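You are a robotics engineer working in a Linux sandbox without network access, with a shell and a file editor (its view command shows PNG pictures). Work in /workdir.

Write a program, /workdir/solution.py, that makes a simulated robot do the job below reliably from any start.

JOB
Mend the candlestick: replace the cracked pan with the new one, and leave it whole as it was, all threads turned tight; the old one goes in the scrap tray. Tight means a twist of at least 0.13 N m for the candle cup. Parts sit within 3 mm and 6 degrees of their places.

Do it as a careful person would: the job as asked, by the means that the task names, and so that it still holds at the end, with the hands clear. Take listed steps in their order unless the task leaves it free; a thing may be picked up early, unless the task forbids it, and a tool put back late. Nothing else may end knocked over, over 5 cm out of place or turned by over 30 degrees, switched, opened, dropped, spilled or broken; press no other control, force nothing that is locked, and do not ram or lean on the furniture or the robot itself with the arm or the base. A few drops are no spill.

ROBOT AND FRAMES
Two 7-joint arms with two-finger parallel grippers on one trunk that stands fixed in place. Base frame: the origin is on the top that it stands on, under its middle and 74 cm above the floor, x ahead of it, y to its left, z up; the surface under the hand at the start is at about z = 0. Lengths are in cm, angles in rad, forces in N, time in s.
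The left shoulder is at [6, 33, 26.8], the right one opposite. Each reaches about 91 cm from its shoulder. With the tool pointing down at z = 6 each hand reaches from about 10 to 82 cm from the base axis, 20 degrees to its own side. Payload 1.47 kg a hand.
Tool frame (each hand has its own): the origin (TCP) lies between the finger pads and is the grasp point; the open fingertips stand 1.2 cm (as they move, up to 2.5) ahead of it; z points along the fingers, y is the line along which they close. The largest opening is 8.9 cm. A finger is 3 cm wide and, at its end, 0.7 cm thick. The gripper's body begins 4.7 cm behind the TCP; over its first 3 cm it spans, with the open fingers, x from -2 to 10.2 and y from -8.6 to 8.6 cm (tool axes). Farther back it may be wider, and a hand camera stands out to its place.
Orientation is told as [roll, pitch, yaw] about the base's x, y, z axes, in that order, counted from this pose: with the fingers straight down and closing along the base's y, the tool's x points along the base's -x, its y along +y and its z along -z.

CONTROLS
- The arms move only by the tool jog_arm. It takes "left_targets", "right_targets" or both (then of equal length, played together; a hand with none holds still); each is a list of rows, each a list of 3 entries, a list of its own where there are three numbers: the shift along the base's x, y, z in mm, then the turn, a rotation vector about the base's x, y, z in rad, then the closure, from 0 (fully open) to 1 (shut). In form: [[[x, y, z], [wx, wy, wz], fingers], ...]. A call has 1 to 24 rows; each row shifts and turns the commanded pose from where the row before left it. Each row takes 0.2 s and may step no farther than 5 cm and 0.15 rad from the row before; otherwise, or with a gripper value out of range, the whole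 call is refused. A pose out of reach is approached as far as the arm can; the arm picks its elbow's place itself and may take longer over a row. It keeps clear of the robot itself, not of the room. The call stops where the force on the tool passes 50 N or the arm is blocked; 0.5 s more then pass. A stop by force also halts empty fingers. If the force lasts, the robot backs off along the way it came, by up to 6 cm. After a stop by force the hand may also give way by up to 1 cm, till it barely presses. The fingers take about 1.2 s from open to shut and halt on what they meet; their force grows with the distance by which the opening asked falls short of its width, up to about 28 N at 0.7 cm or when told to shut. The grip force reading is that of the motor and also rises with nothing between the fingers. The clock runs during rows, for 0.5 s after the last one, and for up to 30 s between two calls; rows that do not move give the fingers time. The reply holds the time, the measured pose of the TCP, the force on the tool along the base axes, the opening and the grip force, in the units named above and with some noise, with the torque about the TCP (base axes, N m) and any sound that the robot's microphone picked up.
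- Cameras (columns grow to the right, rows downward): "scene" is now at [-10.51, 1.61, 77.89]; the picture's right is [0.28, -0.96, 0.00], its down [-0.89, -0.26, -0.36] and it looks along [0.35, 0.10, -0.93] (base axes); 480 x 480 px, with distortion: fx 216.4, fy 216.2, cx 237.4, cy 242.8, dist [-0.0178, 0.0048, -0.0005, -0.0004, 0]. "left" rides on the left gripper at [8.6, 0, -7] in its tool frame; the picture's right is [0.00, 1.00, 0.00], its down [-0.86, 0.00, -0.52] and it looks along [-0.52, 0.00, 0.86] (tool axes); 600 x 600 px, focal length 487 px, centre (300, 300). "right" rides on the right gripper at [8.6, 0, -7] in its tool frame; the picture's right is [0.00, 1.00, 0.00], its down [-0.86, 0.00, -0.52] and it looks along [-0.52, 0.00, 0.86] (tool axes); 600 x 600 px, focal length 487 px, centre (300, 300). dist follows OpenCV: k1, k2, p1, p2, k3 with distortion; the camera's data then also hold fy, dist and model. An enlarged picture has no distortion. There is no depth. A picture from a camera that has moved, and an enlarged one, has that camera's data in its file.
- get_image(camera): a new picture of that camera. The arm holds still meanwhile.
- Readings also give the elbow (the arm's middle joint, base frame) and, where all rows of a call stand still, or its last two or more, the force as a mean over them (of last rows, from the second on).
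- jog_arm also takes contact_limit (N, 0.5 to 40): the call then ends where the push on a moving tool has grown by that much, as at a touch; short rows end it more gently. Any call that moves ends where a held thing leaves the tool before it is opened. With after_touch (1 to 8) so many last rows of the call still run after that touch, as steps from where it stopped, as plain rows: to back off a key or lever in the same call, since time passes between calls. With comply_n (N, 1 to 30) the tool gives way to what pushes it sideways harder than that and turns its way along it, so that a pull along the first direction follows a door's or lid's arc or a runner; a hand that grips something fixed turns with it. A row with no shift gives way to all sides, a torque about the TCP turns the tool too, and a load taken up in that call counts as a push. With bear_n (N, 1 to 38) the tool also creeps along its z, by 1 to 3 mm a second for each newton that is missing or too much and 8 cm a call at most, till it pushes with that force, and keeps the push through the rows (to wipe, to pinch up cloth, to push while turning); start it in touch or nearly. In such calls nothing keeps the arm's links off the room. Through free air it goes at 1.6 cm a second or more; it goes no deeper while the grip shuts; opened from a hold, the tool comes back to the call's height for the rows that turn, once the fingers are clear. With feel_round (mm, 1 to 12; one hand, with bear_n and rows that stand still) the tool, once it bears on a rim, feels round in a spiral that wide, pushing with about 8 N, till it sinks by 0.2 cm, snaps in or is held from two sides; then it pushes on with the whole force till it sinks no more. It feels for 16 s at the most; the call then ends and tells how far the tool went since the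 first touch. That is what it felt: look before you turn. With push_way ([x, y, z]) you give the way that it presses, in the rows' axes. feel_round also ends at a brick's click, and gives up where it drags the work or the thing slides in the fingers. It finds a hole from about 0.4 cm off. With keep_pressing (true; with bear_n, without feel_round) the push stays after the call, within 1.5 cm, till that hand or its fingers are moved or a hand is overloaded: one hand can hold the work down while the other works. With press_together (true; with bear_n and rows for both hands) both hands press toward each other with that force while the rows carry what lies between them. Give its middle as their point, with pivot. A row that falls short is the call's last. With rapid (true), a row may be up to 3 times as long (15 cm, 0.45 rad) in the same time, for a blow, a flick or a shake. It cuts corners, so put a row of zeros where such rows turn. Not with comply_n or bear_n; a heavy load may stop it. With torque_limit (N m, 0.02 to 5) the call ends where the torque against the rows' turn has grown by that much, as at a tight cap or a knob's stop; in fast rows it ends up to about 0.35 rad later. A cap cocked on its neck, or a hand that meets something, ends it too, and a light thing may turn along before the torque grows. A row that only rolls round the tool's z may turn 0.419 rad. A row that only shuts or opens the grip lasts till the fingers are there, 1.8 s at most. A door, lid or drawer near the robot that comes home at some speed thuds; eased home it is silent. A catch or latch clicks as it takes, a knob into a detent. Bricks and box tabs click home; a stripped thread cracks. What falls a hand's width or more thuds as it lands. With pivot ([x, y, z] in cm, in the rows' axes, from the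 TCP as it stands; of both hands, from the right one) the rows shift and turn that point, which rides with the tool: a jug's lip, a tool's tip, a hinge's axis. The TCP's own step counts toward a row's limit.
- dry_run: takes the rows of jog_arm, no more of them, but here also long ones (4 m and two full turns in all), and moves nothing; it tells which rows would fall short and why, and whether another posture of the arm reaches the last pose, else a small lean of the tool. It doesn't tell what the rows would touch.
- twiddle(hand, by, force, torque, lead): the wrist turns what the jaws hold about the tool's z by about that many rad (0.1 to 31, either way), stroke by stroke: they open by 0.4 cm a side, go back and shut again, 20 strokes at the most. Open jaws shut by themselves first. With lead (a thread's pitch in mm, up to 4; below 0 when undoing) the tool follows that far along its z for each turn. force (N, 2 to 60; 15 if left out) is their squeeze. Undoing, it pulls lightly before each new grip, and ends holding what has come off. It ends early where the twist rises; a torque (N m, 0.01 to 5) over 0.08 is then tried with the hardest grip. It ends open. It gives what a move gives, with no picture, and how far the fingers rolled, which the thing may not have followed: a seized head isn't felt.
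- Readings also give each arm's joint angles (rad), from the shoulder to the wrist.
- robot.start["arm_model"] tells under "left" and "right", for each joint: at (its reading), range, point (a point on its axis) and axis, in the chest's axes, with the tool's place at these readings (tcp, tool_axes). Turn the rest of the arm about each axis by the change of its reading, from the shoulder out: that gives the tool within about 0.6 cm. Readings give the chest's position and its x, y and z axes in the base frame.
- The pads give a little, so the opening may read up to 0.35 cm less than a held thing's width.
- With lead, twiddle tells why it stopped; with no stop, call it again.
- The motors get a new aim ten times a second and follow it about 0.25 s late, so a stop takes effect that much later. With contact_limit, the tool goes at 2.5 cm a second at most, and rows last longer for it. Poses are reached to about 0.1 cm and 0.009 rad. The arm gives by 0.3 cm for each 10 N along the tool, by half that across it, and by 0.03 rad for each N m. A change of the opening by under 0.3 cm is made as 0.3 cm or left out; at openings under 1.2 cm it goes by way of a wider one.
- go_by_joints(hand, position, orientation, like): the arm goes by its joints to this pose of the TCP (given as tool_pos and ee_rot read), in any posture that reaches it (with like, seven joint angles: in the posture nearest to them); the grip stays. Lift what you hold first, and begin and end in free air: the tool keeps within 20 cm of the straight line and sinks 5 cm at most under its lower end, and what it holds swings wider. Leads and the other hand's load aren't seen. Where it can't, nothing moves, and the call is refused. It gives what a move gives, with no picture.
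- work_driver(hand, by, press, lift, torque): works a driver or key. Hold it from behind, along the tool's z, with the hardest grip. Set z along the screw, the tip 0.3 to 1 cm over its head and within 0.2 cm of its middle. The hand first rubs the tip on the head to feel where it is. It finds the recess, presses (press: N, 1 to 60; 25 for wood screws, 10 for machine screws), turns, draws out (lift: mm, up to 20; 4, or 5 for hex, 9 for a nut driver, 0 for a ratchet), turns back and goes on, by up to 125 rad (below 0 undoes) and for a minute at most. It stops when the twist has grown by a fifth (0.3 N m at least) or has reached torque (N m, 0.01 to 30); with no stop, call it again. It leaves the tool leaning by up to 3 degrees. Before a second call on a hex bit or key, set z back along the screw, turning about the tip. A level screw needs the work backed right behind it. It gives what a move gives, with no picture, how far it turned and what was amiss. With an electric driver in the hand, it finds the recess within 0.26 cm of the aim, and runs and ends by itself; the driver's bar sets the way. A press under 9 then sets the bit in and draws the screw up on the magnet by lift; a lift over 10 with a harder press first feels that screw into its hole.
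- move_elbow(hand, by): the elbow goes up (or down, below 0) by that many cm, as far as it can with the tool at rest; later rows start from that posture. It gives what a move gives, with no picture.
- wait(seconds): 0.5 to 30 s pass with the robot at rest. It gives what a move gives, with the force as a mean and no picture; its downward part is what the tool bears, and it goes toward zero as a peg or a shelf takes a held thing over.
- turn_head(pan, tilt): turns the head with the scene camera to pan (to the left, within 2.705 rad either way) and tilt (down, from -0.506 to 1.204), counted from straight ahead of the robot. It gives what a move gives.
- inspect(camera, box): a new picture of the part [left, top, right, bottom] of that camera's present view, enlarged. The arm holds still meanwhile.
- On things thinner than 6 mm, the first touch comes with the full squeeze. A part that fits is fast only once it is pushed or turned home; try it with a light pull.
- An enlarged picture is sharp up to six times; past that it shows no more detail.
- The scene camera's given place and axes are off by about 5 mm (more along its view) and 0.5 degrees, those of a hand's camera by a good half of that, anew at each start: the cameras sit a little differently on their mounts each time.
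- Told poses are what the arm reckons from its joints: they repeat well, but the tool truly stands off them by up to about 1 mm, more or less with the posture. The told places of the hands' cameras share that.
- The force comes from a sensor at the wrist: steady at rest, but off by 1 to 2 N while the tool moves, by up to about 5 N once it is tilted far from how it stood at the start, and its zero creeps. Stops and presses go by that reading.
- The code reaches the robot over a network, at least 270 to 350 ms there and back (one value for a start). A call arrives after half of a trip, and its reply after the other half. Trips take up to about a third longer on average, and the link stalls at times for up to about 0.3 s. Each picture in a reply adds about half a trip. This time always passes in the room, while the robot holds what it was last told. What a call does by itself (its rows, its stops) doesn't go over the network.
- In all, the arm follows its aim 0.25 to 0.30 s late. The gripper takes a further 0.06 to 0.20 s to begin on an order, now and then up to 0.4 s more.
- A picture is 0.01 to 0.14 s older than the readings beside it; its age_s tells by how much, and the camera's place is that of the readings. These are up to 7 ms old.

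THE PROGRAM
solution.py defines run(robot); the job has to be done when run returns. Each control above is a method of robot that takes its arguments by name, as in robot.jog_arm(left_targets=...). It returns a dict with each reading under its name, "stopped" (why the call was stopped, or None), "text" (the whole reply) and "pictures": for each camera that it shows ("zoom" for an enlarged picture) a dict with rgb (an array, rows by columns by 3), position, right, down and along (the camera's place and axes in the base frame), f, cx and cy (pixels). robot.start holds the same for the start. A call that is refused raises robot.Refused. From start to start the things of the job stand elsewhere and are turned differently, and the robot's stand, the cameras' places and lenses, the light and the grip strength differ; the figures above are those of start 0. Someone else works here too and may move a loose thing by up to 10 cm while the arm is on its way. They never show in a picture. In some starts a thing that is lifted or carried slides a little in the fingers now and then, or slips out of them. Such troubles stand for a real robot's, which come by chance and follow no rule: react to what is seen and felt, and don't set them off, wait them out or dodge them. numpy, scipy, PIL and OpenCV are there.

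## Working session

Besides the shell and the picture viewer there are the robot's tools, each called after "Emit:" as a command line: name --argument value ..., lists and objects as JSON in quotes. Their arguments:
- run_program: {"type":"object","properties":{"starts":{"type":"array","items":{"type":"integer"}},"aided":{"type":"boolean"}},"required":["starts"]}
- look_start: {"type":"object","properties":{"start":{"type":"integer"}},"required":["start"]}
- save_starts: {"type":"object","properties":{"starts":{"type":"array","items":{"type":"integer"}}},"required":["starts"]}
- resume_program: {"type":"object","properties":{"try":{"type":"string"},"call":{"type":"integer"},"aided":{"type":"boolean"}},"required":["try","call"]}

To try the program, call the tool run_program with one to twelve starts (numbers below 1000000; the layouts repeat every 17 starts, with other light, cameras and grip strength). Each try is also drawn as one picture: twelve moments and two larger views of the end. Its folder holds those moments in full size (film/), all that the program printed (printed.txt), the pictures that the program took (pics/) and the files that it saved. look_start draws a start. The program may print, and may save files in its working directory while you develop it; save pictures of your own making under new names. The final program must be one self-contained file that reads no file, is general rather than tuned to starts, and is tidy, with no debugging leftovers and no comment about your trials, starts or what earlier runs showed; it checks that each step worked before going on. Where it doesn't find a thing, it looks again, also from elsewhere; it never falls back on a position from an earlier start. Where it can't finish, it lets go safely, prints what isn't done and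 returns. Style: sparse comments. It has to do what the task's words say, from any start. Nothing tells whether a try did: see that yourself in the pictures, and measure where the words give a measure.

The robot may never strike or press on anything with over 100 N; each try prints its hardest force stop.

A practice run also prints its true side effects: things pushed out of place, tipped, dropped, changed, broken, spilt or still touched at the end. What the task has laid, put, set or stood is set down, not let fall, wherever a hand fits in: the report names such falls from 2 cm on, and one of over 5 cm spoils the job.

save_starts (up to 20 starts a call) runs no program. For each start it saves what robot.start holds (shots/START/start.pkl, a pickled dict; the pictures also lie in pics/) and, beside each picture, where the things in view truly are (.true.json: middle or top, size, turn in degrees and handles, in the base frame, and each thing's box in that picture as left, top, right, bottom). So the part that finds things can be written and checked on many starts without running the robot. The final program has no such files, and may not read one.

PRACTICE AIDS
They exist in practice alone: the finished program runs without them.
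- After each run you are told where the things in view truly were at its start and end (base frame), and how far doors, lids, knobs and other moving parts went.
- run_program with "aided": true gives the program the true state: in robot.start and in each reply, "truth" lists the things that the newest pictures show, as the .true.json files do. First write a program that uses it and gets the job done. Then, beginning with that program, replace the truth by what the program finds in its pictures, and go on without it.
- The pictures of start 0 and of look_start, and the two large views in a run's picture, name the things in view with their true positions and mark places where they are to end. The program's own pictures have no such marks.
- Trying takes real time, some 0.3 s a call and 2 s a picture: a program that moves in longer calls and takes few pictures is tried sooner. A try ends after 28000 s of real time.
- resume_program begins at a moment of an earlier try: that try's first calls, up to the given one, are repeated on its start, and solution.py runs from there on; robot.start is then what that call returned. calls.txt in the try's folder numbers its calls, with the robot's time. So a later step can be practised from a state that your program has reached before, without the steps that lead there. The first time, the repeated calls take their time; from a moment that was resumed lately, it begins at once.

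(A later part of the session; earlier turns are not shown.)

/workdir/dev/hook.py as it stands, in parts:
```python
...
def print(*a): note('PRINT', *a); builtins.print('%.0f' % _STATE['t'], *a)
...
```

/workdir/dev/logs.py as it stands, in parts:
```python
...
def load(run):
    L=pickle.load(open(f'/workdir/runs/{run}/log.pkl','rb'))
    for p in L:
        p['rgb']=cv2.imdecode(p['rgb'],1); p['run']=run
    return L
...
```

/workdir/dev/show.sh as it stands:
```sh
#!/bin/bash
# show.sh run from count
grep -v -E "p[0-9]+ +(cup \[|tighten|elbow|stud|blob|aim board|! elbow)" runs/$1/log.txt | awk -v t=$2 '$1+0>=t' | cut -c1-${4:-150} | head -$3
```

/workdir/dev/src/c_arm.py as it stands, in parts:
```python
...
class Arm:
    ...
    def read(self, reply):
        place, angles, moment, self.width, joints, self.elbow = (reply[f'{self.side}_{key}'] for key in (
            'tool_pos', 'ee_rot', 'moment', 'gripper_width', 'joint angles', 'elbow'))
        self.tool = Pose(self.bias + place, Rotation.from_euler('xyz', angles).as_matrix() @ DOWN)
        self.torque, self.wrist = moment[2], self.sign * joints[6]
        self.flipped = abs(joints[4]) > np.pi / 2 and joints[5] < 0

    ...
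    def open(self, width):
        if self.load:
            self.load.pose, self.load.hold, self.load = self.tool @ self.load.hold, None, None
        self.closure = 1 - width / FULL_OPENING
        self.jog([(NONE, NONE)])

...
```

Emit:
run_program --starts '[155,156,157,158,159,160,161,162,163,164,165,166]'

```text
start 155: the program ran to its end; ended at 661 s after 399 calls; force stops 0; side effects: none; picture: runs/050_start155/film.png
truly, at the start (base frame, cm): candlestick stem middle [23.9, -2.6, 7.6], turned -127.0 degrees; new pan middle [29.7, 16.8, 1.6], turned -167.0 degrees; red candle middle [23.9, -2.6, 21.0], turned -127.0 degrees; candle cup middle [23.9, -2.6, 15.3], turned -127.0 degrees; cracked pan middle [23.9, -2.6, 13.4], turned -127.0 degrees; scrap tray top [25.3, -23.5, 1.3], turned -92.0 degrees; candlestick leaflet middle [59.0, 0.8, 13.3], turned -86.0 degrees; scrap tray middle [25.3, -23.5, 2.2], turned -92.0 degrees; mirror leaflet middle [62.9, -7.0, 81.3], turned -90.0 degrees
truly, at the end (base frame, cm): candlestick stem middle [23.8, -2.7, 7.6], turned -128.0 degrees; new pan middle [23.9, -2.6, 13.4], turned 117.0 degrees; red candle middle [23.9, -2.6, 21.0], turned -93.0 degrees; candle cup middle [23.8, -2.7, 15.3], turned -31.0 degrees; cracked pan middle [25.1, -23.4, 2.0], turned -67.0 degrees; scrap tray top [25.2, -23.5, 1.3], turned -92.0 degrees; candlestick project board middle [29.8, -5.6, 1.5], turned -92.0 degrees; scrap tray middle [25.2, -23.5, 2.2], turned -92.0 degrees
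660 The candlestick is mended.

start 156: the program ran to its end; ended at 693 s after 410 calls; force stops 0; side effects: none; picture: runs/050_start156/film.png
truly, at the start (base frame, cm): candlestick stem middle [26.1, 0.7, 7.6], turned -90.0 degrees; new pan middle [24.9, 20.3, 1.6], turned -101.0 degrees; red candle middle [26.1, 0.7, 21.0], turned -90.0 degrees; candle cup middle [26.1, 0.7, 15.3], turned -90.0 degrees; cracked pan middle [26.1, 0.7, 13.4], turned -90.0 degrees; scrap tray top [23.7, -21.5, 1.3], turned -100.0 degrees; candlestick leaflet middle [61.5, -3.0, 13.3], turned -91.0 degrees; candlestick project board middle [30.8, -4.5, 1.5], turned -100.0 degrees; scrap tray middle [23.7, -21.5, 2.2], turned -100.0 degrees
truly, at the end (base frame, cm): candlestick stem middle [26.1, 0.5, 7.6], turned -92.0 degrees; new pan middle [26.2, 0.5, 13.4], turned -23.0 degrees; red candle middle [26.1, 0.5, 21.0], turned -90.0 degrees; candle cup middle [26.1, 0.5, 15.3], turned 52.0 degrees; cracked pan middle [23.7, -21.5, 2.0], turned -69.0 degrees; scrap tray top [23.7, -21.5, 1.3], turned -100.0 degrees; candlestick project board middle [30.8, -4.5, 1.5], turned -100.0 degrees; scrap tray middle [23.7, -21.5, 2.2], turned -100.0 degrees
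692 The candlestick is mended.

start 157: the program ran to its end; ended at 687 s after 394 calls; force stops 0; side effects: none; picture: runs/050_start157/film.png
truly, at the start (base frame, cm): candlestick stem middle [37.6, 1.2, 7.6], turned -128.0 degrees; new pan middle [21.3, 11.2, 1.6], turned 78.0 degrees; red candle middle [37.6, 1.2, 21.0], turned -128.0 degrees; candle cup middle [37.6, 1.2, 15.3], turned -128.0 degrees; cracked pan middle [37.6, 1.2, 13.4], turned -128.0 degrees; scrap tray top [27.9, -16.1, 1.3], turned -89.0 degrees; scrap tray middle [27.9, -16.1, 2.2], turned -89.0 degrees; candlestick leaflet middle [57.9, -2.3, 13.3], turned -90.0 degrees
truly, at the end (base frame, cm): candlestick stem middle [37.4, 1.5, 7.6], turned -130.0 degrees; new pan middle [37.3, 1.4, 13.4], turned 27.0 degrees; red candle middle [37.4, 1.5, 21.0], turned -124.0 degrees; candle cup middle [37.4, 1.5, 15.3], turned -32.0 degrees; cracked pan middle [27.8, -16.0, 2.0], turned -112.0 degrees; scrap tray top [27.9, -16.1, 1.3], turned -89.0 degrees; candlestick leaflet middle [57.9, -2.3, 13.3], turned -90.0 degrees; candlestick project board middle [31.7, 2.0, 1.5], turned -89.0 degrees; scrap tray middle [27.9, -16.1, 2.2], turned -89.0 degrees
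687 The candlestick is mended.

start 158: the program ran to its end; ended at 670 s after 388 calls; force stops 0; side effects: none; picture: runs/050_start158/film.png
truly, at the start (base frame, cm): candlestick stem middle [35.2, 8.9, 7.6], turned -104.0 degrees; new pan middle [23.3, 9.2, 1.6], turned 153.0 degrees; red candle middle [35.2, 8.9, 21.0], turned -104.0 degrees; candle cup middle [35.2, 8.9, 15.3], turned -104.0 degrees; cracked pan middle [35.2, 8.9, 13.4], turned -104.0 degrees; scrap tray top [27.8, -11.3, 1.3], turned -91.0 degrees; candlestick leaflet middle [58.4, 0.5, 13.3], turned -89.0 degrees; scrap tray middle [27.8, -11.3, 2.2], turned -91.0 degrees; candlestick project board middle [32.2, 6.6, 1.5], turned -91.0 degrees
truly, at the end (base frame, cm): candlestick stem middle [35.3, 8.9, 7.6], turned -105.0 degrees; new pan middle [35.3, 8.9, 13.4], turned 177.0 degrees; red candle middle [35.2, 8.9, 21.0], turned -118.0 degrees; candle cup middle [35.3, 8.9, 15.3], turned -6.0 degrees; cracked pan middle [27.8, -11.3, 2.0], turned -150.0 degrees; scrap tray top [27.8, -11.3, 1.3], turned -91.0 degrees; candlestick leaflet middle [58.4, 0.5, 13.3], turned -89.0 degrees; candlestick project board middle [32.2, 6.6, 1.5], turned -91.0 degrees; scrap tray middle [27.8, -11.3, 2.2], turned -91.0 degrees; mirror leaflet middle [62.9, 3.0, 81.3], turned -90.0 degrees
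670 The candlestick is mended.

start 159: the program ran to its end; ended at 730 s after 402 calls; force stops 0; side effects: none; picture: runs/050_start159/film.png
truly, at the start (base frame, cm): candlestick stem middle [30.6, 6.6, 7.6], turned -105.0 degrees; new pan middle [24.1, 28.5, 1.6], turned 147.0 degrees; red candle middle [30.6, 6.6, 21.0], turned -105.0 degrees; candle cup middle [30.6, 6.6, 15.3], turned -105.0 degrees; cracked pan middle [30.6, 6.6, 13.4], turned -105.0 degrees; scrap tray top [23.5, -7.2, 1.3], turned -100.0 degrees; candlestick leaflet middle [61.9, 1.6, 13.3], turned -90.0 degrees; scrap tray middle [23.5, -7.2, 2.2], turned -100.0 degrees
truly, at the end (base frame, cm): candlestick stem middle [30.5, 6.5, 7.6], turned -106.0 degrees; new pan middle [30.5, 6.5, 13.4], turned -139.0 degrees; red candle middle [30.5, 6.5, 21.0], turned -106.0 degrees; candle cup middle [30.5, 6.5, 15.3], turned 156.0 degrees; cracked pan middle [23.5, -7.0, 2.0], turned -148.0 degrees; scrap tray top [23.5, -7.2, 1.3], turned -100.0 degrees; candlestick project board middle [30.5, 9.9, 1.5], turned -100.0 degrees; scrap tray middle [23.5, -7.2, 2.2], turned -100.0 degrees; candlestick leaflet middle [61.9, 1.6, 13.3], turned -90.0 degrees
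730 The candlestick is mended.

start 160: the program ran to its end; ended at 728 s after 430 calls; force stops 0; side effects: none; picture: runs/050_start160/film.png
truly, at the start (base frame, cm): candlestick stem middle [29.1, 3.5, 7.6], turned -94.0 degrees; new pan middle [15.8, 5.8, 1.6], turned 81.0 degrees; red candle middle [29.1, 3.5, 21.0], turned -94.0 degrees; candle cup middle [29.1, 3.5, 15.3], turned -94.0 degrees; cracked pan middle [29.1, 3.5, 13.4], turned -94.0 degrees; scrap tray top [22.0, -11.0, 1.3], turned -94.0 degrees; mirror leaflet middle [57.9, 8.0, 81.3], turned -90.0 degrees; candlestick leaflet middle [55.9, 3.5, 13.3], turned -87.0 degrees
truly, at the end (base frame, cm): candlestick stem middle [29.0, 3.3, 7.6], turned -97.0 degrees; new pan middle [29.0, 3.3, 13.4], turned -20.0 degrees; red candle middle [29.1, 3.3, 21.0], turned -117.0 degrees; candle cup middle [29.0, 3.3, 15.3], turned 2.0 degrees; cracked pan middle [21.7, -10.9, 2.0], turned -66.0 degrees; scrap tray top [22.0, -11.0, 1.3], turned -94.0 degrees; candlestick project board middle [27.3, 6.6, 1.5], turned -94.0 degrees; candlestick leaflet middle [55.9, 3.5, 13.3], turned -87.0 degrees; scrap tray middle [22.0, -11.0, 2.2], turned -94.0 degrees
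728 The candlestick is mended.

start 161: the program ran to its end; ended at 697 s after 400 calls; force stops 0; side effects: none; picture: runs/050_start161/film.png
truly, at the start (base frame, cm): candlestick stem middle [25.1, -8.6, 7.6], turned -94.0 degrees; new pan middle [25.9, 18.9, 1.6], turned -17.0 degrees; red candle middle [25.1, -8.6, 21.0], turned -94.0 degrees; candle cup middle [25.1, -8.6, 15.3], turned -94.0 degrees; cracked pan middle [25.1, -8.6, 13.4], turned -94.0 degrees; scrap tray top [21.7, -22.0, 1.3], turned -93.0 degrees; candlestick project board middle [26.7, -4.2, 1.5], turned -93.0 degrees; candlestick leaflet middle [56.7, -1.8, 13.3], turned -89.0 degrees; scrap tray middle [21.7, -22.0, 2.2], turned -93.0 degrees
truly, at the end (base frame, cm): candlestick stem middle [25.1, -8.7, 7.6], turned -95.0 degrees; new pan middle [25.2, -8.7, 13.4], turned -24.0 degrees; red candle middle [25.1, -8.6, 21.0], turned -94.0 degrees; candle cup middle [25.1, -8.7, 15.3], turned 1.0 degrees; cracked pan middle [21.8, -21.9, 2.0], turned 0.0 degrees; scrap tray top [21.7, -22.0, 1.3], turned -93.0 degrees; candlestick project board middle [26.7, -4.2, 1.5], turned -93.0 degrees; scrap tray middle [21.7, -22.0, 2.2], turned -93.0 degrees
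697 The candlestick is mended.

start 162: the program ran to its end; ended at 793 s after 458 calls; force stops 0; side effects: none; picture: runs/050_start162/film.png
truly, at the start (base frame, cm): candlestick stem middle [24.3, 2.3, 7.6], turned -81.0 degrees; new pan middle [20.3, 19.0, 1.6], turned 36.0 degrees; red candle middle [24.3, 2.3, 21.0], turned -81.0 degrees; candle cup middle [24.3, 2.3, 15.3], turned -81.0 degrees; cracked pan middle [24.3, 2.3, 13.4], turned -81.0 degrees; scrap tray top [21.3, -20.1, 1.3], turned -92.0 degrees; mirror leaflet middle [57.9, -2.0, 81.3], turned -90.0 degrees; candlestick leaflet middle [52.2, -2.8, 13.3], turned -91.0 degrees
truly, at the end (base frame, cm): candlestick stem middle [24.2, 2.5, 7.6], turned -83.0 degrees; new pan middle [24.2, 2.5, 13.4], turned 136.0 degrees; red candle middle [24.2, 2.5, 21.0], turned -75.0 degrees; candle cup middle [24.2, 2.5, 15.3], turned 31.0 degrees; cracked pan middle [21.2, -20.1, 2.0], turned -27.0 degrees; scrap tray top [21.3, -20.1, 1.3], turned -92.0 degrees; candlestick project board middle [26.0, -2.3, 1.5], turned -92.0 degrees; candlestick leaflet middle [52.2, -2.8, 13.3], turned -91.0 degrees
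284 The candle cup slipped out of the fingers.
793 The candlestick is mended.

start 163: the program ran to its end; ended at 743 s after 451 calls; force stops 0; side effects: none; picture: runs/050_start163/film.png
truly, at the start (base frame, cm): candlestick stem middle [33.8, 6.1, 7.6], turned -47.0 degrees; new pan middle [18.7, 1.6, 1.5], turned -37.0 degrees; red candle middle [33.8, 6.1, 21.0], turned -47.0 degrees; candle cup middle [33.8, 6.1, 15.3], turned -47.0 degrees; cracked pan middle [33.8, 6.1, 13.4], turned -47.0 degrees; scrap tray top [27.1, -15.5, 1.3], turned -93.0 degrees; scrap tray middle [27.1, -15.5, 2.2], turned -93.0 degrees; candlestick project board middle [32.0, 2.3, 1.5], turned -93.0 degrees; candlestick leaflet middle [58.7, 13.2, 13.3], turned -87.0 degrees; mirror leaflet middle [62.9, 8.0, 81.3], turned -90.0 degrees
truly, at the end (base frame, cm): candlestick stem middle [33.7, 6.0, 7.6], turned -50.0 degrees; new pan middle [33.7, 5.9, 13.4], turned -10.0 degrees; red candle middle [33.7, 6.0, 21.0], turned -53.0 degrees; candle cup middle [33.7, 6.0, 15.3], turned -136.0 degrees; cracked pan middle [26.8, -15.5, 2.0], turned -40.0 degrees; scrap tray top [27.1, -15.5, 1.3], turned -93.0 degrees; candlestick project board middle [32.0, 2.3, 1.5], turned -93.0 degrees; candlestick leaflet middle [58.7, 13.2, 13.3], turned -87.0 degrees
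427 The new pan has moved.
743 The candlestick is mended.

start 164: the program ran to its end; ended at 688 s after 400 calls; force stops 0; side effects: none; picture: runs/050_start164/film.png
truly, at the start (base frame, cm): candlestick stem middle [26.7, 1.9, 7.6], turned -116.0 degrees; new pan middle [31.3, 14.1, 1.6], turned 124.0 degrees; red candle middle [26.7, 1.9, 21.0], turned -116.0 degrees; candle cup middle [26.7, 1.9, 15.3], turned -116.0 degrees; cracked pan middle [26.7, 1.9, 13.4], turned -116.0 degrees; scrap tray top [24.8, -19.3, 1.3], turned -96.0 degrees; candlestick leaflet middle [59.6, -7.5, 13.3], turned -88.0 degrees; candlestick project board middle [30.8, -1.8, 1.5], turned -96.0 degrees; scrap tray middle [24.8, -19.3, 2.2], turned -96.0 degrees; mirror leaflet middle [62.9, -7.0, 81.3], turned -90.0 degrees
truly, at the end (base frame, cm): candlestick stem middle [26.6, 1.8, 7.6], turned -118.0 degrees; new pan middle [26.6, 1.8, 13.4], turned -155.0 degrees; red candle middle [26.6, 1.9, 21.0], turned -116.0 degrees; candle cup middle [26.6, 1.8, 15.3], turned -21.0 degrees; cracked pan middle [24.8, -19.2, 2.0], turned -96.0 degrees; scrap tray top [24.8, -19.3, 1.3], turned -96.0 degrees; candlestick project board middle [30.8, -1.8, 1.5], turned -96.0 degrees; scrap tray middle [24.8, -19.3, 2.2], turned -96.0 degrees
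688 The candlestick is mended.

start 165: the program ran to its end; ended at 682 s after 394 calls; force stops 0; side effects: none; picture: runs/050_start165/film.png
truly, at the start (base frame, cm): candlestick stem middle [24.6, -3.7, 7.6], turned -112.0 degrees; new pan middle [30.5, 20.2, 1.6], turned -150.0 degrees; red candle middle [24.6, -3.7, 21.0], turned -112.0 degrees; candle cup middle [24.6, -3.7, 15.3], turned -112.0 degrees; cracked pan middle [24.6, -3.7, 13.4], turned -112.0 degrees; scrap tray top [24.6, -20.9, 1.3], turned -97.0 degrees; candlestick leaflet middle [60.0, -0.8, 13.3], turned -86.0 degrees; candlestick project board middle [30.8, -3.6, 1.5], turned -97.0 degrees; scrap tray middle [24.6, -20.9, 2.2], turned -97.0 degrees
truly, at the end (base frame, cm): candlestick stem middle [24.6, -3.7, 7.6], turned -112.0 degrees; new pan middle [24.6, -3.7, 13.4], turned -147.0 degrees; red candle middle [24.7, -3.6, 21.0], turned -112.0 degrees; candle cup middle [24.6, -3.7, 15.3], turned 165.0 degrees; cracked pan middle [24.7, -21.0, 2.0], turned -84.0 degrees; scrap tray top [24.7, -20.9, 1.3], turned -97.0 degrees; candlestick project board middle [30.8, -3.6, 1.5], turned -97.0 degrees; scrap tray middle [24.7, -20.9, 2.2], turned -97.0 degrees
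682 The candlestick is mended.

start 166: the program ran to its end; ended at 753 s after 437 calls; force stops 0; side effects: none; picture: runs/050_start166/film.png
truly, at the start (base frame, cm): candlestick stem middle [37.2, 5.3, 7.6], turned -100.0 degrees; new pan middle [18.2, 2.9, 1.5], turned 102.0 degrees; red candle middle [37.2, 5.3, 21.0], turned -100.0 degrees; candle cup middle [37.2, 5.3, 15.3], turned -100.0 degrees; cracked pan middle [37.2, 5.3, 13.4], turned -100.0 degrees; scrap tray top [26.1, -11.9, 1.3], turned -151.0 degrees; candlestick leaflet middle [58.8, -8.0, 13.3], turned -84.0 degrees
truly, at the end (base frame, cm): candlestick stem middle [37.2, 5.3, 7.6], turned -101.0 degrees; new pan middle [37.3, 5.3, 13.4], turned 92.0 degrees; red candle middle [37.2, 5.2, 21.0], turned -100.0 degrees; candle cup middle [37.2, 5.3, 15.3], turned -177.0 degrees; cracked pan middle [26.1, -12.0, 2.0], turned -125.0 degrees; scrap tray top [26.2, -11.9, 1.3], turned -151.0 degrees; candlestick leaflet middle [58.8, -8.0, 13.3], turned -84.0 degrees; candlestick project board middle [31.3, -4.3, 1.5], turned -92.0 degrees; scrap tray middle [26.2, -11.9, 2.2], turned -151.0 degrees
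753 The candlestick is mended.
```

```bash
cd /workdir && for r in runs/050_*; do echo -n "$r: peak twist "; grep ' tighten ' $r/log.txt | awk '{if($5>m)m=$5} END{printf "%s", m}'; echo -n "  lift stops $(grep -c 'lift stopped' $r/log.txt)  min room "; grep ' room ' $r/log.txt | awk 'BEGIN{m=99}{if($5<m)m=$5} END{printf "%s", m}'; echo "  stops $(grep -c '! stop' $r/log.txt)"; done; grep -h '! stop' runs/050_*/log.txt | cut -c1-170 | head
```

```text
runs/050_start155: peak twist 0.240  lift stops 0  min room 0.890  stops 0
runs/050_start156: peak twist 0.185  lift stops 0  min room 0.808  stops 0
runs/050_start157: peak twist 0.230  lift stops 0  min room 0.889  stops 0
runs/050_start158: peak twist 0.260  lift stops 0  min room 0.803  stops 0
runs/050_start159: peak twist 0.240  lift stops 0  min room 0.893  stops 0
runs/050_start160: peak twist 0.290  lift stops 0  min room 0.833  stops 0
runs/050_start161: peak twist 0.220  lift stops 0  min room 0.846  stops 0
runs/050_start162: peak twist 0.255  lift stops 3  min room 0.820  stops 1
runs/050_start163: peak twist 0.320  lift stops 0  min room 0.795  stops 0
runs/050_start164: peak twist 0.270  lift stops 0  min room 0.820  stops 0
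runs/050_start165: peak twist 0.230  lift stops 0  min room 0.828  stops 0
runs/050_start166: peak twist 0.235  lift stops 0  min room 0.788  stops 0
 284.0 c161 p46   ! stop stopped in row 5 (left hand): the held thing left the tool; the commanded pose is now the measured one
```

View /workdir/runs/050_start162/film.png

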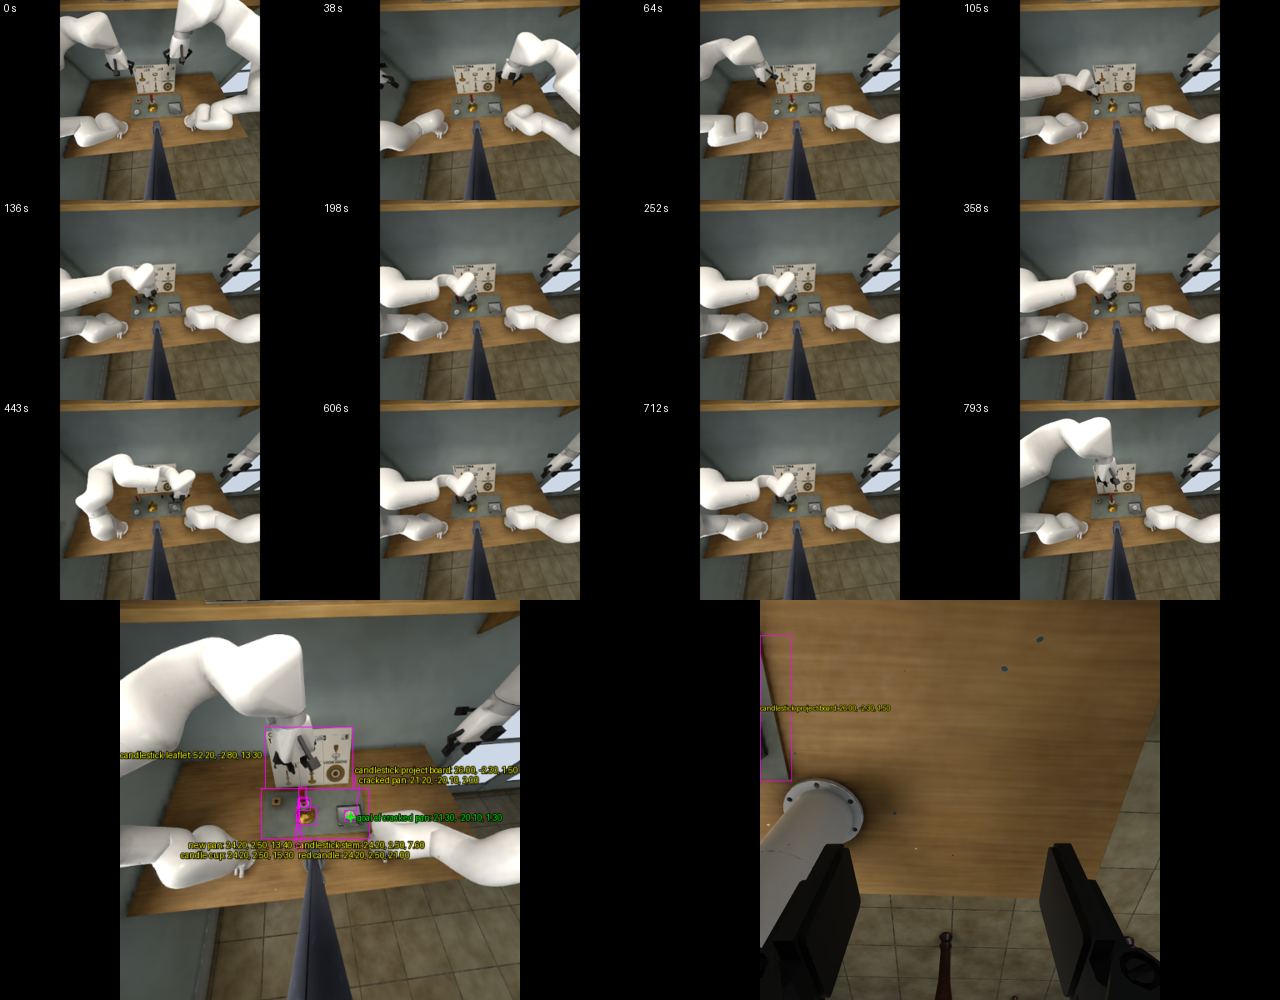

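```bash
cd /workdir && grep -E ' tighten | cup \[' runs/050_start156/log.txt | tail -32 | cut -c1-120; echo; grep -E ' tighten ' runs/050_start161/log.txt | cut -c1-80 | awk '{printf "%s ", $5}'; echo;  for r in runs/050_*; do grep ' tighten ' $r/log.txt | awk '{printf "%s ", $5}'; echo; done; dev/show.sh 050_start162 250 30
```

```text
 437.4 c260 p76 examine candle cup [ 37.58 -11.41   0.91] 0.669 0.689 [0.01 0.01 0.04]
 437.4 c260 p76 holds candle cup [ 11.27 -11.96 -12.69] 0.669
 448.4 c266 p77 reach candle cup [-0.06  0.01  0.02] 0.736 [-0.05 -0.01  0.05]
 451.4 c268 p78 reach candle cup [-0.05 -0.01  0.03] 0.674 [-0.02  0.04  0.03]
 462.4 c275 p79 held candle cup [-0.07  0.01  4.07] 0.428 0.573 2.970
 466.7 c279 p80 held candle cup [-0.07  0.01  4.07] 0.087 0.645 2.970
 485.4 c293 p85 examine candle cup [26.18  0.47 13.6 ] 0.720 0.712 [ 0.06 -0.07 -0.05]
 485.4 c293 p85 holds candle cup [0.01 0.02 0.  ] 0.720
 491.8 c297 p86 reach candle cup [-0.13 -0.01  0.07] 0.689 [-0.1  0.   0. ]
 496.6 c301 p88 cup [-0.07  0.04 12.72] 0.283 0.629 0.000
 511.2 c308 p90 cup [-0.06  0.05 12.63] 0.486 0.668 -0.010
 525.2 c315 p92 cup [-0.09  0.03 12.56] 0.482 0.691 -0.010
 540.9 c322 p94 cup [-0.05  0.04 12.52] 0.468 0.677 -0.010
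 554.7 c329 p96 cup [-0.06  0.02 12.45] 0.537 0.691 -0.020
 568.3 c336 p98 cup [-0.08  0.04 12.37] 0.216 0.660 -0.010
 584.0 c343 p100 cup [-0.08 -0.1  12.33] 0.619 0.679 0.000
 598.0 c350 p102 cup [-0.06 -0.12 12.26] 0.708 0.694 0.000
 609.5 c355 p102 tighten 0.055 3.000
 611.1 c356 p102 tighten 0.085 3.000
 612.8 c357 p102 tighten 0.085 3.000
 614.4 c358 p102 tighten 0.105 3.000
 616.0 c359 p102 tighten 0.155 3.000
 617.7 c360 p102 tighten 0.175 3.000
 619.3 c361 p102 tighten 0.165 3.000
 620.9 c362 p102 tighten 0.135 2.970
 622.6 c363 p102 tighten 0.135 2.970
 624.2 c364 p102 tighten 0.155 2.970
 625.9 c365 p102 tighten 0.135 2.910
 627.5 c366 p102 tighten 0.135 2.910
 629.1 c367 p102 tighten 0.135 2.880
 630.8 c368 p102 tighten 0.185 2.880
 668.4 c394 p109 aim candle cup [ 0.08 -0.07  0.03] 0.494

0.050 0.070 0.060 0.130 0.130 0.180 0.220 0.200 0.170 0.160 0.160 0.150 0.120 0.090 0.130 
0.060 0.070 0.110 0.170 0.180 0.240 
0.055 0.085 0.085 0.105 0.155 0.175 0.165 0.135 0.135 0.155 0.135 0.135 0.135 0.185 
0.060 0.080 0.090 0.120 0.150 0.170 0.230 
0.060 0.090 0.110 0.140 0.190 0.260 
0.070 0.090 0.110 0.140 0.180 0.240 
0.040 0.050 0.070 0.090 0.110 0.170 0.190 0.220 0.290 
0.050 0.070 0.060 0.130 0.130 0.180 0.220 0.200 0.170 0.160 0.160 0.150 0.120 0.090 0.130 
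0.055 0.075 0.105 0.135 0.165 0.175 0.205 0.255 
0.060 0.060 0.070 0.100 0.130 0.190 0.170 0.220 0.150 0.320 
0.080 0.100 0.130 0.160 0.160 0.220 0.140 0.120 0.120 0.100 0.100 0.140 0.220 0.190 0.270 
0.030 0.040 0.050 0.070 0.110 0.100 0.180 0.160 0.160 0.230 
0.065 0.065 0.095 0.105 0.095 0.075 0.085 0.095 0.135 0.205 0.215 0.235 
 252.0 c145 p42 stroke 12.581 False 1.605 0.000
 265.7 c152 p44 stroke 12.643 False 1.596 0.010
 279.0 c159 p46 stroke 12.667 False 1.596 0.010
 284.0 c161 p46   ! stop stopped in row 5 (left hand): the held thing left the tool; the commanded pose is now the measured one
 284.0 c161 p46 PRINT The candle cup slipped out of the fingers.
 290.9 c168 p49 examine candle cup [24.53  1.6   1.01] 87.473 0.252 [ 0.09 -0.59  0.11]
 305.1 c174 p52 examine candlestick [24.41  2.15  0.9 ] 0.000 0.742 [ 0.04 -0.07 -0.  ]
 311.8 c180 p55 examine candle cup [24.44  2.15 13.56] 0.502 0.609 [ 0.02 -0.    0.46]
 323.0 c184 p56 reach candle cup [-0.01  0.02  0.  ] 0.779 [-0.01 -0.02 -0.01]
 332.7 c191 p58 stroke 12.658 True -1.503 0.010
 334.4 c192 p58 lift stopped candle cup 4 0.000
 336.2 c193 p58 lift stopped candle cup 6 0.000
 338.5 c194 p58 lift stopped candle cup 8 0.080
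 352.6 c202 p60 stroke 12.690 False 1.600 0.000
 358.8 c206 p61 held candle cup [-0.13  0.01  4.05] -0.164 0.657 2.880
 358.8 c206 p61 room 2.204 0.000 [ 0.  0. -0.] 0
 369.5 c210 p62 held candle cup [-0.14  0.01  4.08] -0.487 0.537 2.880
 374.1 c211 p62 lowered candle cup True -0.067 [ 0.    0.05 -0.07] 0.000
 387.8 c220 p65 examine candle cup [34.25 -8.75  0.88] 0.363 0.707 [-0.01 -0.03  0.05]
 387.8 c220 p65 holds candle cup [-0.    0.03 -0.02] 0.363
 387.8 c220 p65 DONE take_cup_off
 394.9 c226 p68 examine scrap tray [ 21.4 -20.2   0.9] 0.000 0.544 [-0.6 -0.2  0. ]
 403.7 c232 p71 examine cracked pan [24.31  2.31 12.66] 0.152 0.851 [-0.07  0.09 -0.04]
 403.7 c232 p71 holds cracked pan [ 2.91 22.51 11.36] 0.152
 403.7 c232 p71 room 5.629 0.000 [ 0. -0.  0.] 0.127
 412.6 c237 p72 reach cracked pan [-0.06  0.08 -0.06] 0.785 [-0.05  0.   -0.04]
 422.7 c243 p73 held cracked pan [-0.04 -0.    2.34] -0.736 0.718 5.710
 422.7 c243 p73 room 0.820 1.199 [ 0.    0.01 -0.  ] 0
 433.2 c248 p74 held cracked pan [-0.06 -0.    2.32] -0.305 0.879 5.710
 433.2 c248 p74 aim scrap tray [0. 0. 0.] 1
```

```bash
cd /workdir && ls runs/050_start156; cat runs/050_start156/printed.txt; ls start0/pics; ls pics | head -50
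```

```text
calls.txt
film
film.png
log.txt
pics
pics.pkl
printed.txt
solution.py
692 The candlestick is mended.
000_left.json
000_left.png
000_right.json
000_right.png
000_scene.json
000_scene.png
m.png
m2.png
scenes0.png
scenes1.png
```

```bash
cd /workdir && sed -n '366,373p' runs/050_start156/calls.txt | cut -c1-200; cat > solution.py <<'EOF'
import numpy as np
def run(robot):
    r = robot.start
    print('start', r['left_moment'], r['left_force'], r['left_gripper_width'], r['left_ee_rot'])
    for i in range(24):
        rows = [[[0, 0, 0], [0, 0, 0.03], 1.0]] + [[[0, 0, 0], [0, 0, 0], 1.0]] * 3
        r = robot.jog_arm(left_targets=rows)
        print(i, r['left_moment'][2], r['left_force'][2], r['left_gripper_width'], r['left_ee_rot'][2])
EOF
```

```text
366 627.5 s jog_arm
367 629.1 s jog_arm
368 630.8 s jog_arm
369 631.8 s jog_arm
370 633.3 s jog_arm
371 634.5 s jog_arm
372 636.5 s jog_arm
373 636.8 s get_image
```

Emit:
resume_program --try "050_start156" --call 368

```text
start 156: the program ran to its end; ended at 670 s after 24 calls; force stops 0; side effects: cs cup is still touched; picture: runs/051_start156/film.png
truly, at the start (base frame, cm): candlestick stem middle [26.1, 0.7, 7.6], turned -90.0 degrees; new pan middle [24.9, 20.3, 1.6], turned -101.0 degrees; red candle middle [26.1, 0.7, 21.0], turned -90.0 degrees; candle cup middle [26.1, 0.7, 15.3], turned -90.0 degrees; cracked pan middle [26.1, 0.7, 13.4], turned -90.0 degrees; scrap tray top [23.7, -21.5, 1.3], turned -100.0 degrees; candlestick leaflet middle [61.5, -3.0, 13.3], turned -91.0 degrees; candlestick project board middle [30.8, -4.5, 1.5], turned -100.0 degrees; scrap tray middle [23.7, -21.5, 2.2], turned -100.0 degrees
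truly, at the end (base frame, cm): candlestick stem middle [26.1, 0.5, 7.6], turned -91.0 degrees; new pan middle [26.2, 0.5, 13.4], turned -22.0 degrees; red candle middle [40.1, 14.2, 6.8], turned -60.0 degrees; candle cup middle [26.1, 0.5, 15.3], turned 93.0 degrees; cracked pan middle [23.7, -21.5, 2.0], turned -69.0 degrees; scrap tray top [23.7, -21.5, 1.3], turned -100.0 degrees; candlestick project board middle [30.8, -4.5, 1.5], turned -100.0 degrees; scrap tray middle [23.7, -21.5, 2.2], turned -100.0 degrees; candlestick leaflet middle [61.5, -3.0, 13.3], turned -91.0 degrees
start [-0.01, 0.0, 0.18] [-0.2, 1.1, 2.9] 2.88 [-0.004, 0.005, 0.291]
0 -0.15 3.1 2.88 0.3
1 -0.09 3.4 2.88 0.334
2 -0.08 2.9 2.88 0.365
3 -0.08 3.5 2.88 0.398
4 -0.07 3.1 2.88 0.426
5 -0.06 3.0 2.88 0.454
6 -0.04 2.9 2.88 0.489
7 -0.06 3.0 2.88 0.518
8 -0.04 3.1 2.88 0.545
9 -0.05 3.1 2.88 0.578
10 -0.04 3.1 2.88 0.609
11 -0.04 2.8 2.88 0.639
12 -0.04 3.0 2.88 0.669
13 -0.02 2.4 2.88 0.696
14 -0.03 3.6 2.88 0.724
15 -0.02 3.9 2.88 0.757
16 -0.03 4.3 2.88 0.791
17 -0.02 5.6 2.88 0.815
18 -0.02 5.3 2.88 0.848
19 -0.02 4.4 2.88 0.883
20 -0.02 4.8 2.88 0.913
21 -0.02 5.5 2.88 0.941
22 -0.03 4.4 2.88 0.967
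23 -0.02 4.5 2.88 0.998
```

```bash
cd /workdir && grep -n -E 'cup \[|stroke' runs/050_start156/log.txt | head -4 | cut -c1-120; cat > solution.py <<'EOF'
import numpy as np
def run(robot):
    r = robot.start
    print('start', r['left_moment'], r['left_force'], r['left_gripper_width'], r['left_ee_rot'])
    def show(tag, r):
        T = {t['name']: t for t in robot.get_image(camera='left')['truth']}
        print(tag, 'M', r['left_moment'][2], 'Fz', r['left_force'][2], 'w', r['left_gripper_width'], 'yaw', r['left_ee_rot'][2],
              [(n[-4:], {k: v for k, v in T[n].items() if 'turn' in k or 'yaw' in k}) for n in ('candle cup', 'candlestick stem') if n in T])
    print([t for t in robot.get_image(camera='left')['truth'] if 'cup' in t['name']])
    for i, a in enumerate([0.012] * 12 + [0.04] * 8):
        rows = [[[0, 0, 0], [0, 0, a], 1.0]] + [[[0, 0, 0], [0, 0, 0], 1.0]] * 3
        show(i, robot.jog_arm(left_targets=rows))
EOF
```

```text
27: 126.2 c77 p24 examine candle cup [26.13  0.54 13.1 ] 0.179 0.662 [-0.01  0.02 -0.  ]
28: 131.1 c81 p25 reach candle cup [ 0.05 -0.04  0.01] 0.744 [ 0.02 -0.03 -0.01]
29: 134.1 c83 p26 reach candle cup [0.06 0.04 0.05] 0.730 [-0.04 -0.02 -0.05]
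30: 138.5 c87 p28 cup [-0.05  0.04 12.2 ] 0.171 0.651 -0.010
```

Emit:
resume_program --try "050_start156" --call 368 --aided true

```text
start 156: the program ran to its end; ended at 674 s after 41 calls; force stops 0; side effects: cs cup is still touched; picture: runs/052_start156/film.png
truly, at the start (base frame, cm): candlestick stem middle [26.1, 0.7, 7.6], turned -90.0 degrees; new pan middle [24.9, 20.3, 1.6], turned -101.0 degrees; red candle middle [26.1, 0.7, 21.0], turned -90.0 degrees; candle cup middle [26.1, 0.7, 15.3], turned -90.0 degrees; cracked pan middle [26.1, 0.7, 13.4], turned -90.0 degrees; scrap tray top [23.7, -21.5, 1.3], turned -100.0 degrees; candlestick leaflet middle [61.5, -3.0, 13.3], turned -91.0 degrees; candlestick project board middle [30.8, -4.5, 1.5], turned -100.0 degrees; scrap tray middle [23.7, -21.5, 2.2], turned -100.0 degrees
truly, at the end (base frame, cm): candlestick stem middle [26.1, 0.5, 7.6], turned -91.0 degrees; new pan middle [26.2, 0.5, 13.4], turned -22.0 degrees; red candle middle [40.1, 14.2, 6.8], turned -60.0 degrees; candle cup middle [26.1, 0.5, 15.3], turned 78.0 degrees; cracked pan middle [23.7, -21.5, 2.0], turned -69.0 degrees; scrap tray top [23.7, -21.5, 1.3], turned -100.0 degrees; candlestick project board middle [30.8, -4.5, 1.5], turned -100.0 degrees; scrap tray middle [23.7, -21.5, 2.2], turned -100.0 degrees; candlestick leaflet middle [61.5, -3.0, 13.3], turned -91.0 degrees
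start [-0.01, 0.0, 0.18] [-0.2, 1.1, 2.9] 2.88 [-0.004, 0.005, 0.291]
[{'name': 'candle cup', 'centre': [26.1, 0.5, 15.3], 'size': [3.0, 2.9, 4.4], 'yaw': 52.0, 'tilt': 0, 'foot_top_z': [13.1, 17.5]}]
0 M 0.01 Fz 3.0 w 2.88 yaw 0.286 [(' cup', {'yaw': 52.0}), ('stem', {'yaw': -92.0})]
1 M -0.13 Fz 3.1 w 2.88 yaw 0.299 [(' cup', {'yaw': 53.0}), ('stem', {'yaw': -92.0})]
2 M -0.13 Fz 3.1 w 2.88 yaw 0.312 [(' cup', {'yaw': 54.0}), ('stem', {'yaw': -91.0})]
3 M -0.09 Fz 3.1 w 2.88 yaw 0.319 [(' cup', {'yaw': 54.0}), ('stem', {'yaw': -91.0})]
4 M -0.13 Fz 3.1 w 2.88 yaw 0.335 [(' cup', {'yaw': 55.0}), ('stem', {'yaw': -91.0})]
5 M -0.12 Fz 2.7 w 2.88 yaw 0.351 [(' cup', {'yaw': 56.0}), ('stem', {'yaw': -91.0})]
6 M -0.09 Fz 3.0 w 2.88 yaw 0.358 [(' cup', {'yaw': 56.0}), ('stem', {'yaw': -91.0})]
7 M -0.1 Fz 3.0 w 2.88 yaw 0.375 [(' cup', {'yaw': 57.0}), ('stem', {'yaw': -91.0})]
8 M -0.06 Fz 3.1 w 2.88 yaw 0.382 [(' cup', {'yaw': 57.0}), ('stem', {'yaw': -91.0})]
9 M -0.07 Fz 3.0 w 2.88 yaw 0.398 [(' cup', {'yaw': 58.0}), ('stem', {'yaw': -91.0})]
10 M -0.1 Fz 2.8 w 2.88 yaw 0.406 [(' cup', {'yaw': 59.0}), ('stem', {'yaw': -91.0})]
11 M -0.09 Fz 2.8 w 2.88 yaw 0.419 [(' cup', {'yaw': 59.0}), ('stem', {'yaw': -91.0})]
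12 M -0.06 Fz 3.4 w 2.88 yaw 0.462 [(' cup', {'yaw': 62.0}), ('stem', {'yaw': -91.0})]
13 M -0.05 Fz 3.0 w 2.88 yaw 0.503 [(' cup', {'yaw': 64.0}), ('stem', {'yaw': -91.0})]
14 M -0.05 Fz 3.4 w 2.88 yaw 0.546 [(' cup', {'yaw': 67.0}), ('stem', {'yaw': -91.0})]
15 M -0.03 Fz 2.7 w 2.88 yaw 0.581 [(' cup', {'yaw': 69.0}), ('stem', {'yaw': -91.0})]
16 M -0.03 Fz 3.2 w 2.88 yaw 0.623 [(' cup', {'yaw': 71.0}), ('stem', {'yaw': -91.0})]
17 M -0.03 Fz 2.8 w 2.88 yaw 0.667 [(' cup', {'yaw': 73.0}), ('stem', {'yaw': -91.0})]
18 M -0.03 Fz 3.2 w 2.88 yaw 0.705 [(' cup', {'yaw': 76.0}), ('stem', {'yaw': -91.0})]
19 M -0.03 Fz 4.0 w 2.88 yaw 0.745 [(' cup', {'yaw': 78.0}), ('stem', {'yaw': -91.0})]
```

```bash
cd /workdir && sed -n '86,92p' runs/050_start156/calls.txt; sed -i 's/\[0.012\] \* 12 + \[0.04\] \* 8/[0.012] * 14 + [0.04] * 14/' solution.py
```

```text
86 138.5 s jog_arm
87 138.8 s get_image
88 140.1 s jog_arm
89 141.7 s jog_arm
90 147.2 s jog_arm
91 148.6 s jog_arm
92 148.9 s get_image
```

Emit:
resume_program --try "050_start156" --call 89 --aided true

```text
start 156: the program ran to its end; ended at 201 s after 57 calls; force stops 0; side effects: cs cup is still touched; picture: runs/053_start156/film.png
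truly, at the start (base frame, cm): candlestick stem middle [26.1, 0.7, 7.6], turned -90.0 degrees; new pan middle [24.9, 20.3, 1.6], turned -101.0 degrees; red candle middle [26.1, 0.7, 21.0], turned -90.0 degrees; candle cup middle [26.1, 0.7, 15.3], turned -90.0 degrees; cracked pan middle [26.1, 0.7, 13.4], turned -90.0 degrees; scrap tray top [23.7, -21.5, 1.3], turned -100.0 degrees; candlestick leaflet middle [61.5, -3.0, 13.3], turned -91.0 degrees; candlestick project board middle [30.8, -4.5, 1.5], turned -100.0 degrees; scrap tray middle [23.7, -21.5, 2.2], turned -100.0 degrees
truly, at the end (base frame, cm): candlestick stem middle [26.1, 0.7, 7.6], turned -89.0 degrees; new pan middle [24.9, 20.3, 1.6], turned -100.0 degrees; red candle middle [40.1, 14.2, 6.8], turned -60.0 degrees; candle cup middle [26.1, 0.7, 15.3], turned -47.0 degrees; cracked pan middle [26.1, 0.7, 13.4], turned -89.0 degrees; scrap tray top [23.7, -21.5, 1.3], turned -100.0 degrees; candlestick project board middle [30.8, -4.5, 1.5], turned -100.0 degrees; scrap tray middle [23.7, -21.5, 2.2], turned -100.0 degrees; candlestick leaflet middle [61.5, -3.0, 13.3], turned -91.0 degrees
w': -90.0, 'tilt': 0, 'foot_top_z': [13.1, 17.5]}]
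0 M -0.05 Fz 0.3 w 2.97 yaw 0.538 [(' cup', {'yaw': -89.0}), ('stem', {'yaw': -90.0})]
1 M -0.05 Fz 0.2 w 2.97 yaw 0.546 [(' cup', {'yaw': -88.0}), ('stem', {'yaw': -90.0})]
2 M -0.04 Fz 0.0 w 2.97 yaw 0.564 [(' cup', {'yaw': -87.0}), ('stem', {'yaw': -90.0})]
3 M -0.04 Fz 0.2 w 2.97 yaw 0.572 [(' cup', {'yaw': -87.0}), ('stem', {'yaw': -89.0})]
4 M -0.03 Fz 0.2 w 2.97 yaw 0.588 [(' cup', {'yaw': -86.0}), ('stem', {'yaw': -89.0})]
5 M -0.03 Fz 0.2 w 2.97 yaw 0.597 [(' cup', {'yaw': -86.0}), ('stem', {'yaw': -89.0})]
6 M -0.04 Fz 0.2 w 2.97 yaw 0.607 [(' cup', {'yaw': -85.0}), ('stem', {'yaw': -89.0})]
7 M -0.03 Fz 0.3 w 2.97 yaw 0.62 [(' cup', {'yaw': -84.0}), ('stem', {'yaw': -89.0})]
8 M -0.03 Fz 0.3 w 2.97 yaw 0.632 [(' cup', {'yaw': -84.0}), ('stem', {'yaw': -89.0})]
9 M -0.05 Fz 0.1 w 2.97 yaw 0.647 [(' cup', {'yaw': -83.0}), ('stem', {'yaw': -89.0})]
10 M -0.03 Fz 0.1 w 2.97 yaw 0.656 [(' cup', {'yaw': -82.0}), ('stem', {'yaw': -89.0})]
11 M -0.03 Fz 0.3 w 2.97 yaw 0.672 [(' cup', {'yaw': -81.0}), ('stem', {'yaw': -89.0})]
12 M -0.03 Fz 0.3 w 2.97 yaw 0.681 [(' cup', {'yaw': -81.0}), ('stem', {'yaw': -89.0})]
13 M -0.02 Fz 0.1 w 2.97 yaw 0.698 [(' cup', {'yaw': -80.0}), ('stem', {'yaw': -89.0})]
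14 M -0.01 Fz 0.3 w 2.97 yaw 0.733 [(' cup', {'yaw': -78.0}), ('stem', {'yaw': -89.0})]
15 M -0.02 Fz 0.5 w 2.97 yaw 0.775 [(' cup', {'yaw': -75.0}), ('stem', {'yaw': -89.0})]
16 M -0.02 Fz 0.5 w 2.97 yaw 0.819 [(' cup', {'yaw': -73.0}), ('stem', {'yaw': -89.0})]
17 M -0.01 Fz 0.4 w 2.97 yaw 0.857 [(' cup', {'yaw': -71.0}), ('stem', {'yaw': -89.0})]
18 M -0.02 Fz 0.5 w 2.97 yaw 0.896 [(' cup', {'yaw': -68.0}), ('stem', {'yaw': -89.0})]
19 M -0.02 Fz 0.4 w 2.97 yaw 0.934 [(' cup', {'yaw': -66.0}), ('stem', {'yaw': -89.0})]
20 M -0.01 Fz 0.3 w 2.97 yaw 0.974 [(' cup', {'yaw': -64.0}), ('stem', {'yaw': -89.0})]
21 M 0.0 Fz 0.3 w 2.97 yaw 1.012 [(' cup', {'yaw': -62.0}), ('stem', {'yaw': -89.0})]
22 M 0.0 Fz 0.1 w 2.97 yaw 1.053 [(' cup', {'yaw': -59.0}), ('stem', {'yaw': -89.0})]
23 M -0.02 Fz 0.1 w 2.97 yaw 1.094 [(' cup', {'yaw': -57.0}), ('stem', {'yaw': -89.0})]
24 M -0.02 Fz 0.3 w 2.97 yaw 1.136 [(' cup', {'yaw': -54.0}), ('stem', {'yaw': -89.0})]
25 M -0.01 Fz 0.2 w 2.97 yaw 1.171 [(' cup', {'yaw': -52.0}), ('stem', {'yaw': -89.0})]
26 M -0.01 Fz 0.2 w 2.97 yaw 1.215 [(' cup', {'yaw': -50.0}), ('stem', {'yaw': -89.0})]
27 M -0.02 Fz 0.1 w 2.97 yaw 1.259 [(' cup', {'yaw': -47.0}), ('stem', {'yaw': -89.0})]
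```

```bash
cd /workdir && cat > /tmp/tw.py <<'EOF'
import glob,re,pickle,numpy as np
rows=[]
for r in sorted(glob.glob('runs/*')):
    try: L=open(r+'/log.txt').read().splitlines()
    except Exception: continue
    groups=[];last=None
    for l in L:
        w=l.split()
        if len(w)>4 and w[3]=='tighten':
            try: v=float(w[4])
            except: continue
            c=int(w[1][1:])
            if last is None or c>last+1: groups.append([])
            groups[-1].append(v); last=c
    if not groups: continue
    g=None
    try:
        P=pickle.load(open(r+'/pics.pkl','rb'))
        f=[p['last'].get(p['cam']+'_grip_force',0) for p in P if p['cam'] in('left','right') and 2.7<p['last'].get(p['cam']+'_gripper_width',0)<3.1]
        g=np.median(f) if f else None
    except Exception as e: pass
    rows.append((max(max(x) for x in groups),r[5:],g,[(len(x),max(x)) for x in groups]))
rows.sort()
print(len(rows))
for x in rows[:16]: print(x)
gs=[x[2] for x in rows if x[2]]
print(np.percentile(gs,[0,5,25,50,75,95,100]))
print([ (x[1],x[3]) for x in rows if len(x[3])>1])
EOF
python /tmp/tw.py
```

```text
79
(0.185, '050_start156', np.float64(27.8), [(14, 0.185)])
(0.21, '017_start105', np.float64(27.7), [(14, 0.21)])
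(0.21, '032_start119', np.float64(27.9), [(13, 0.21)])
(0.21, '041_start146', np.float64(27.95), [(13, 0.21)])
(0.22, '050_start161', np.float64(24.1), [(15, 0.22)])
(0.225, '032_start130', np.float64(28.1), [(11, 0.225)])
(0.23, '017_start101', np.float64(23.8), [(17, 0.23)])
(0.23, '021_start107', np.float64(28.0), [(14, 0.23)])
(0.23, '024_start105', np.float64(27.9), [(9, 0.23)])
(0.23, '027_start113', np.float64(26.85), [(15, 0.23)])
(0.23, '027_start114', np.float64(24.9), [(14, 0.23)])
(0.23, '032_start122', np.float64(21.0), [(7, 0.23)])
(0.23, '032_start123', np.float64(27.8), [(9, 0.23)])
(0.23, '032_start125', np.float64(27.95), [(5, 0.23)])
(0.23, '032_start128', np.float64(28.1), [(9, 0.23)])
(0.23, '039_start131', np.float64(27.9), [(13, 0.23)])
[20.8   22.99  26.475 27.85  27.95  28.1   28.25 ]
[]
```

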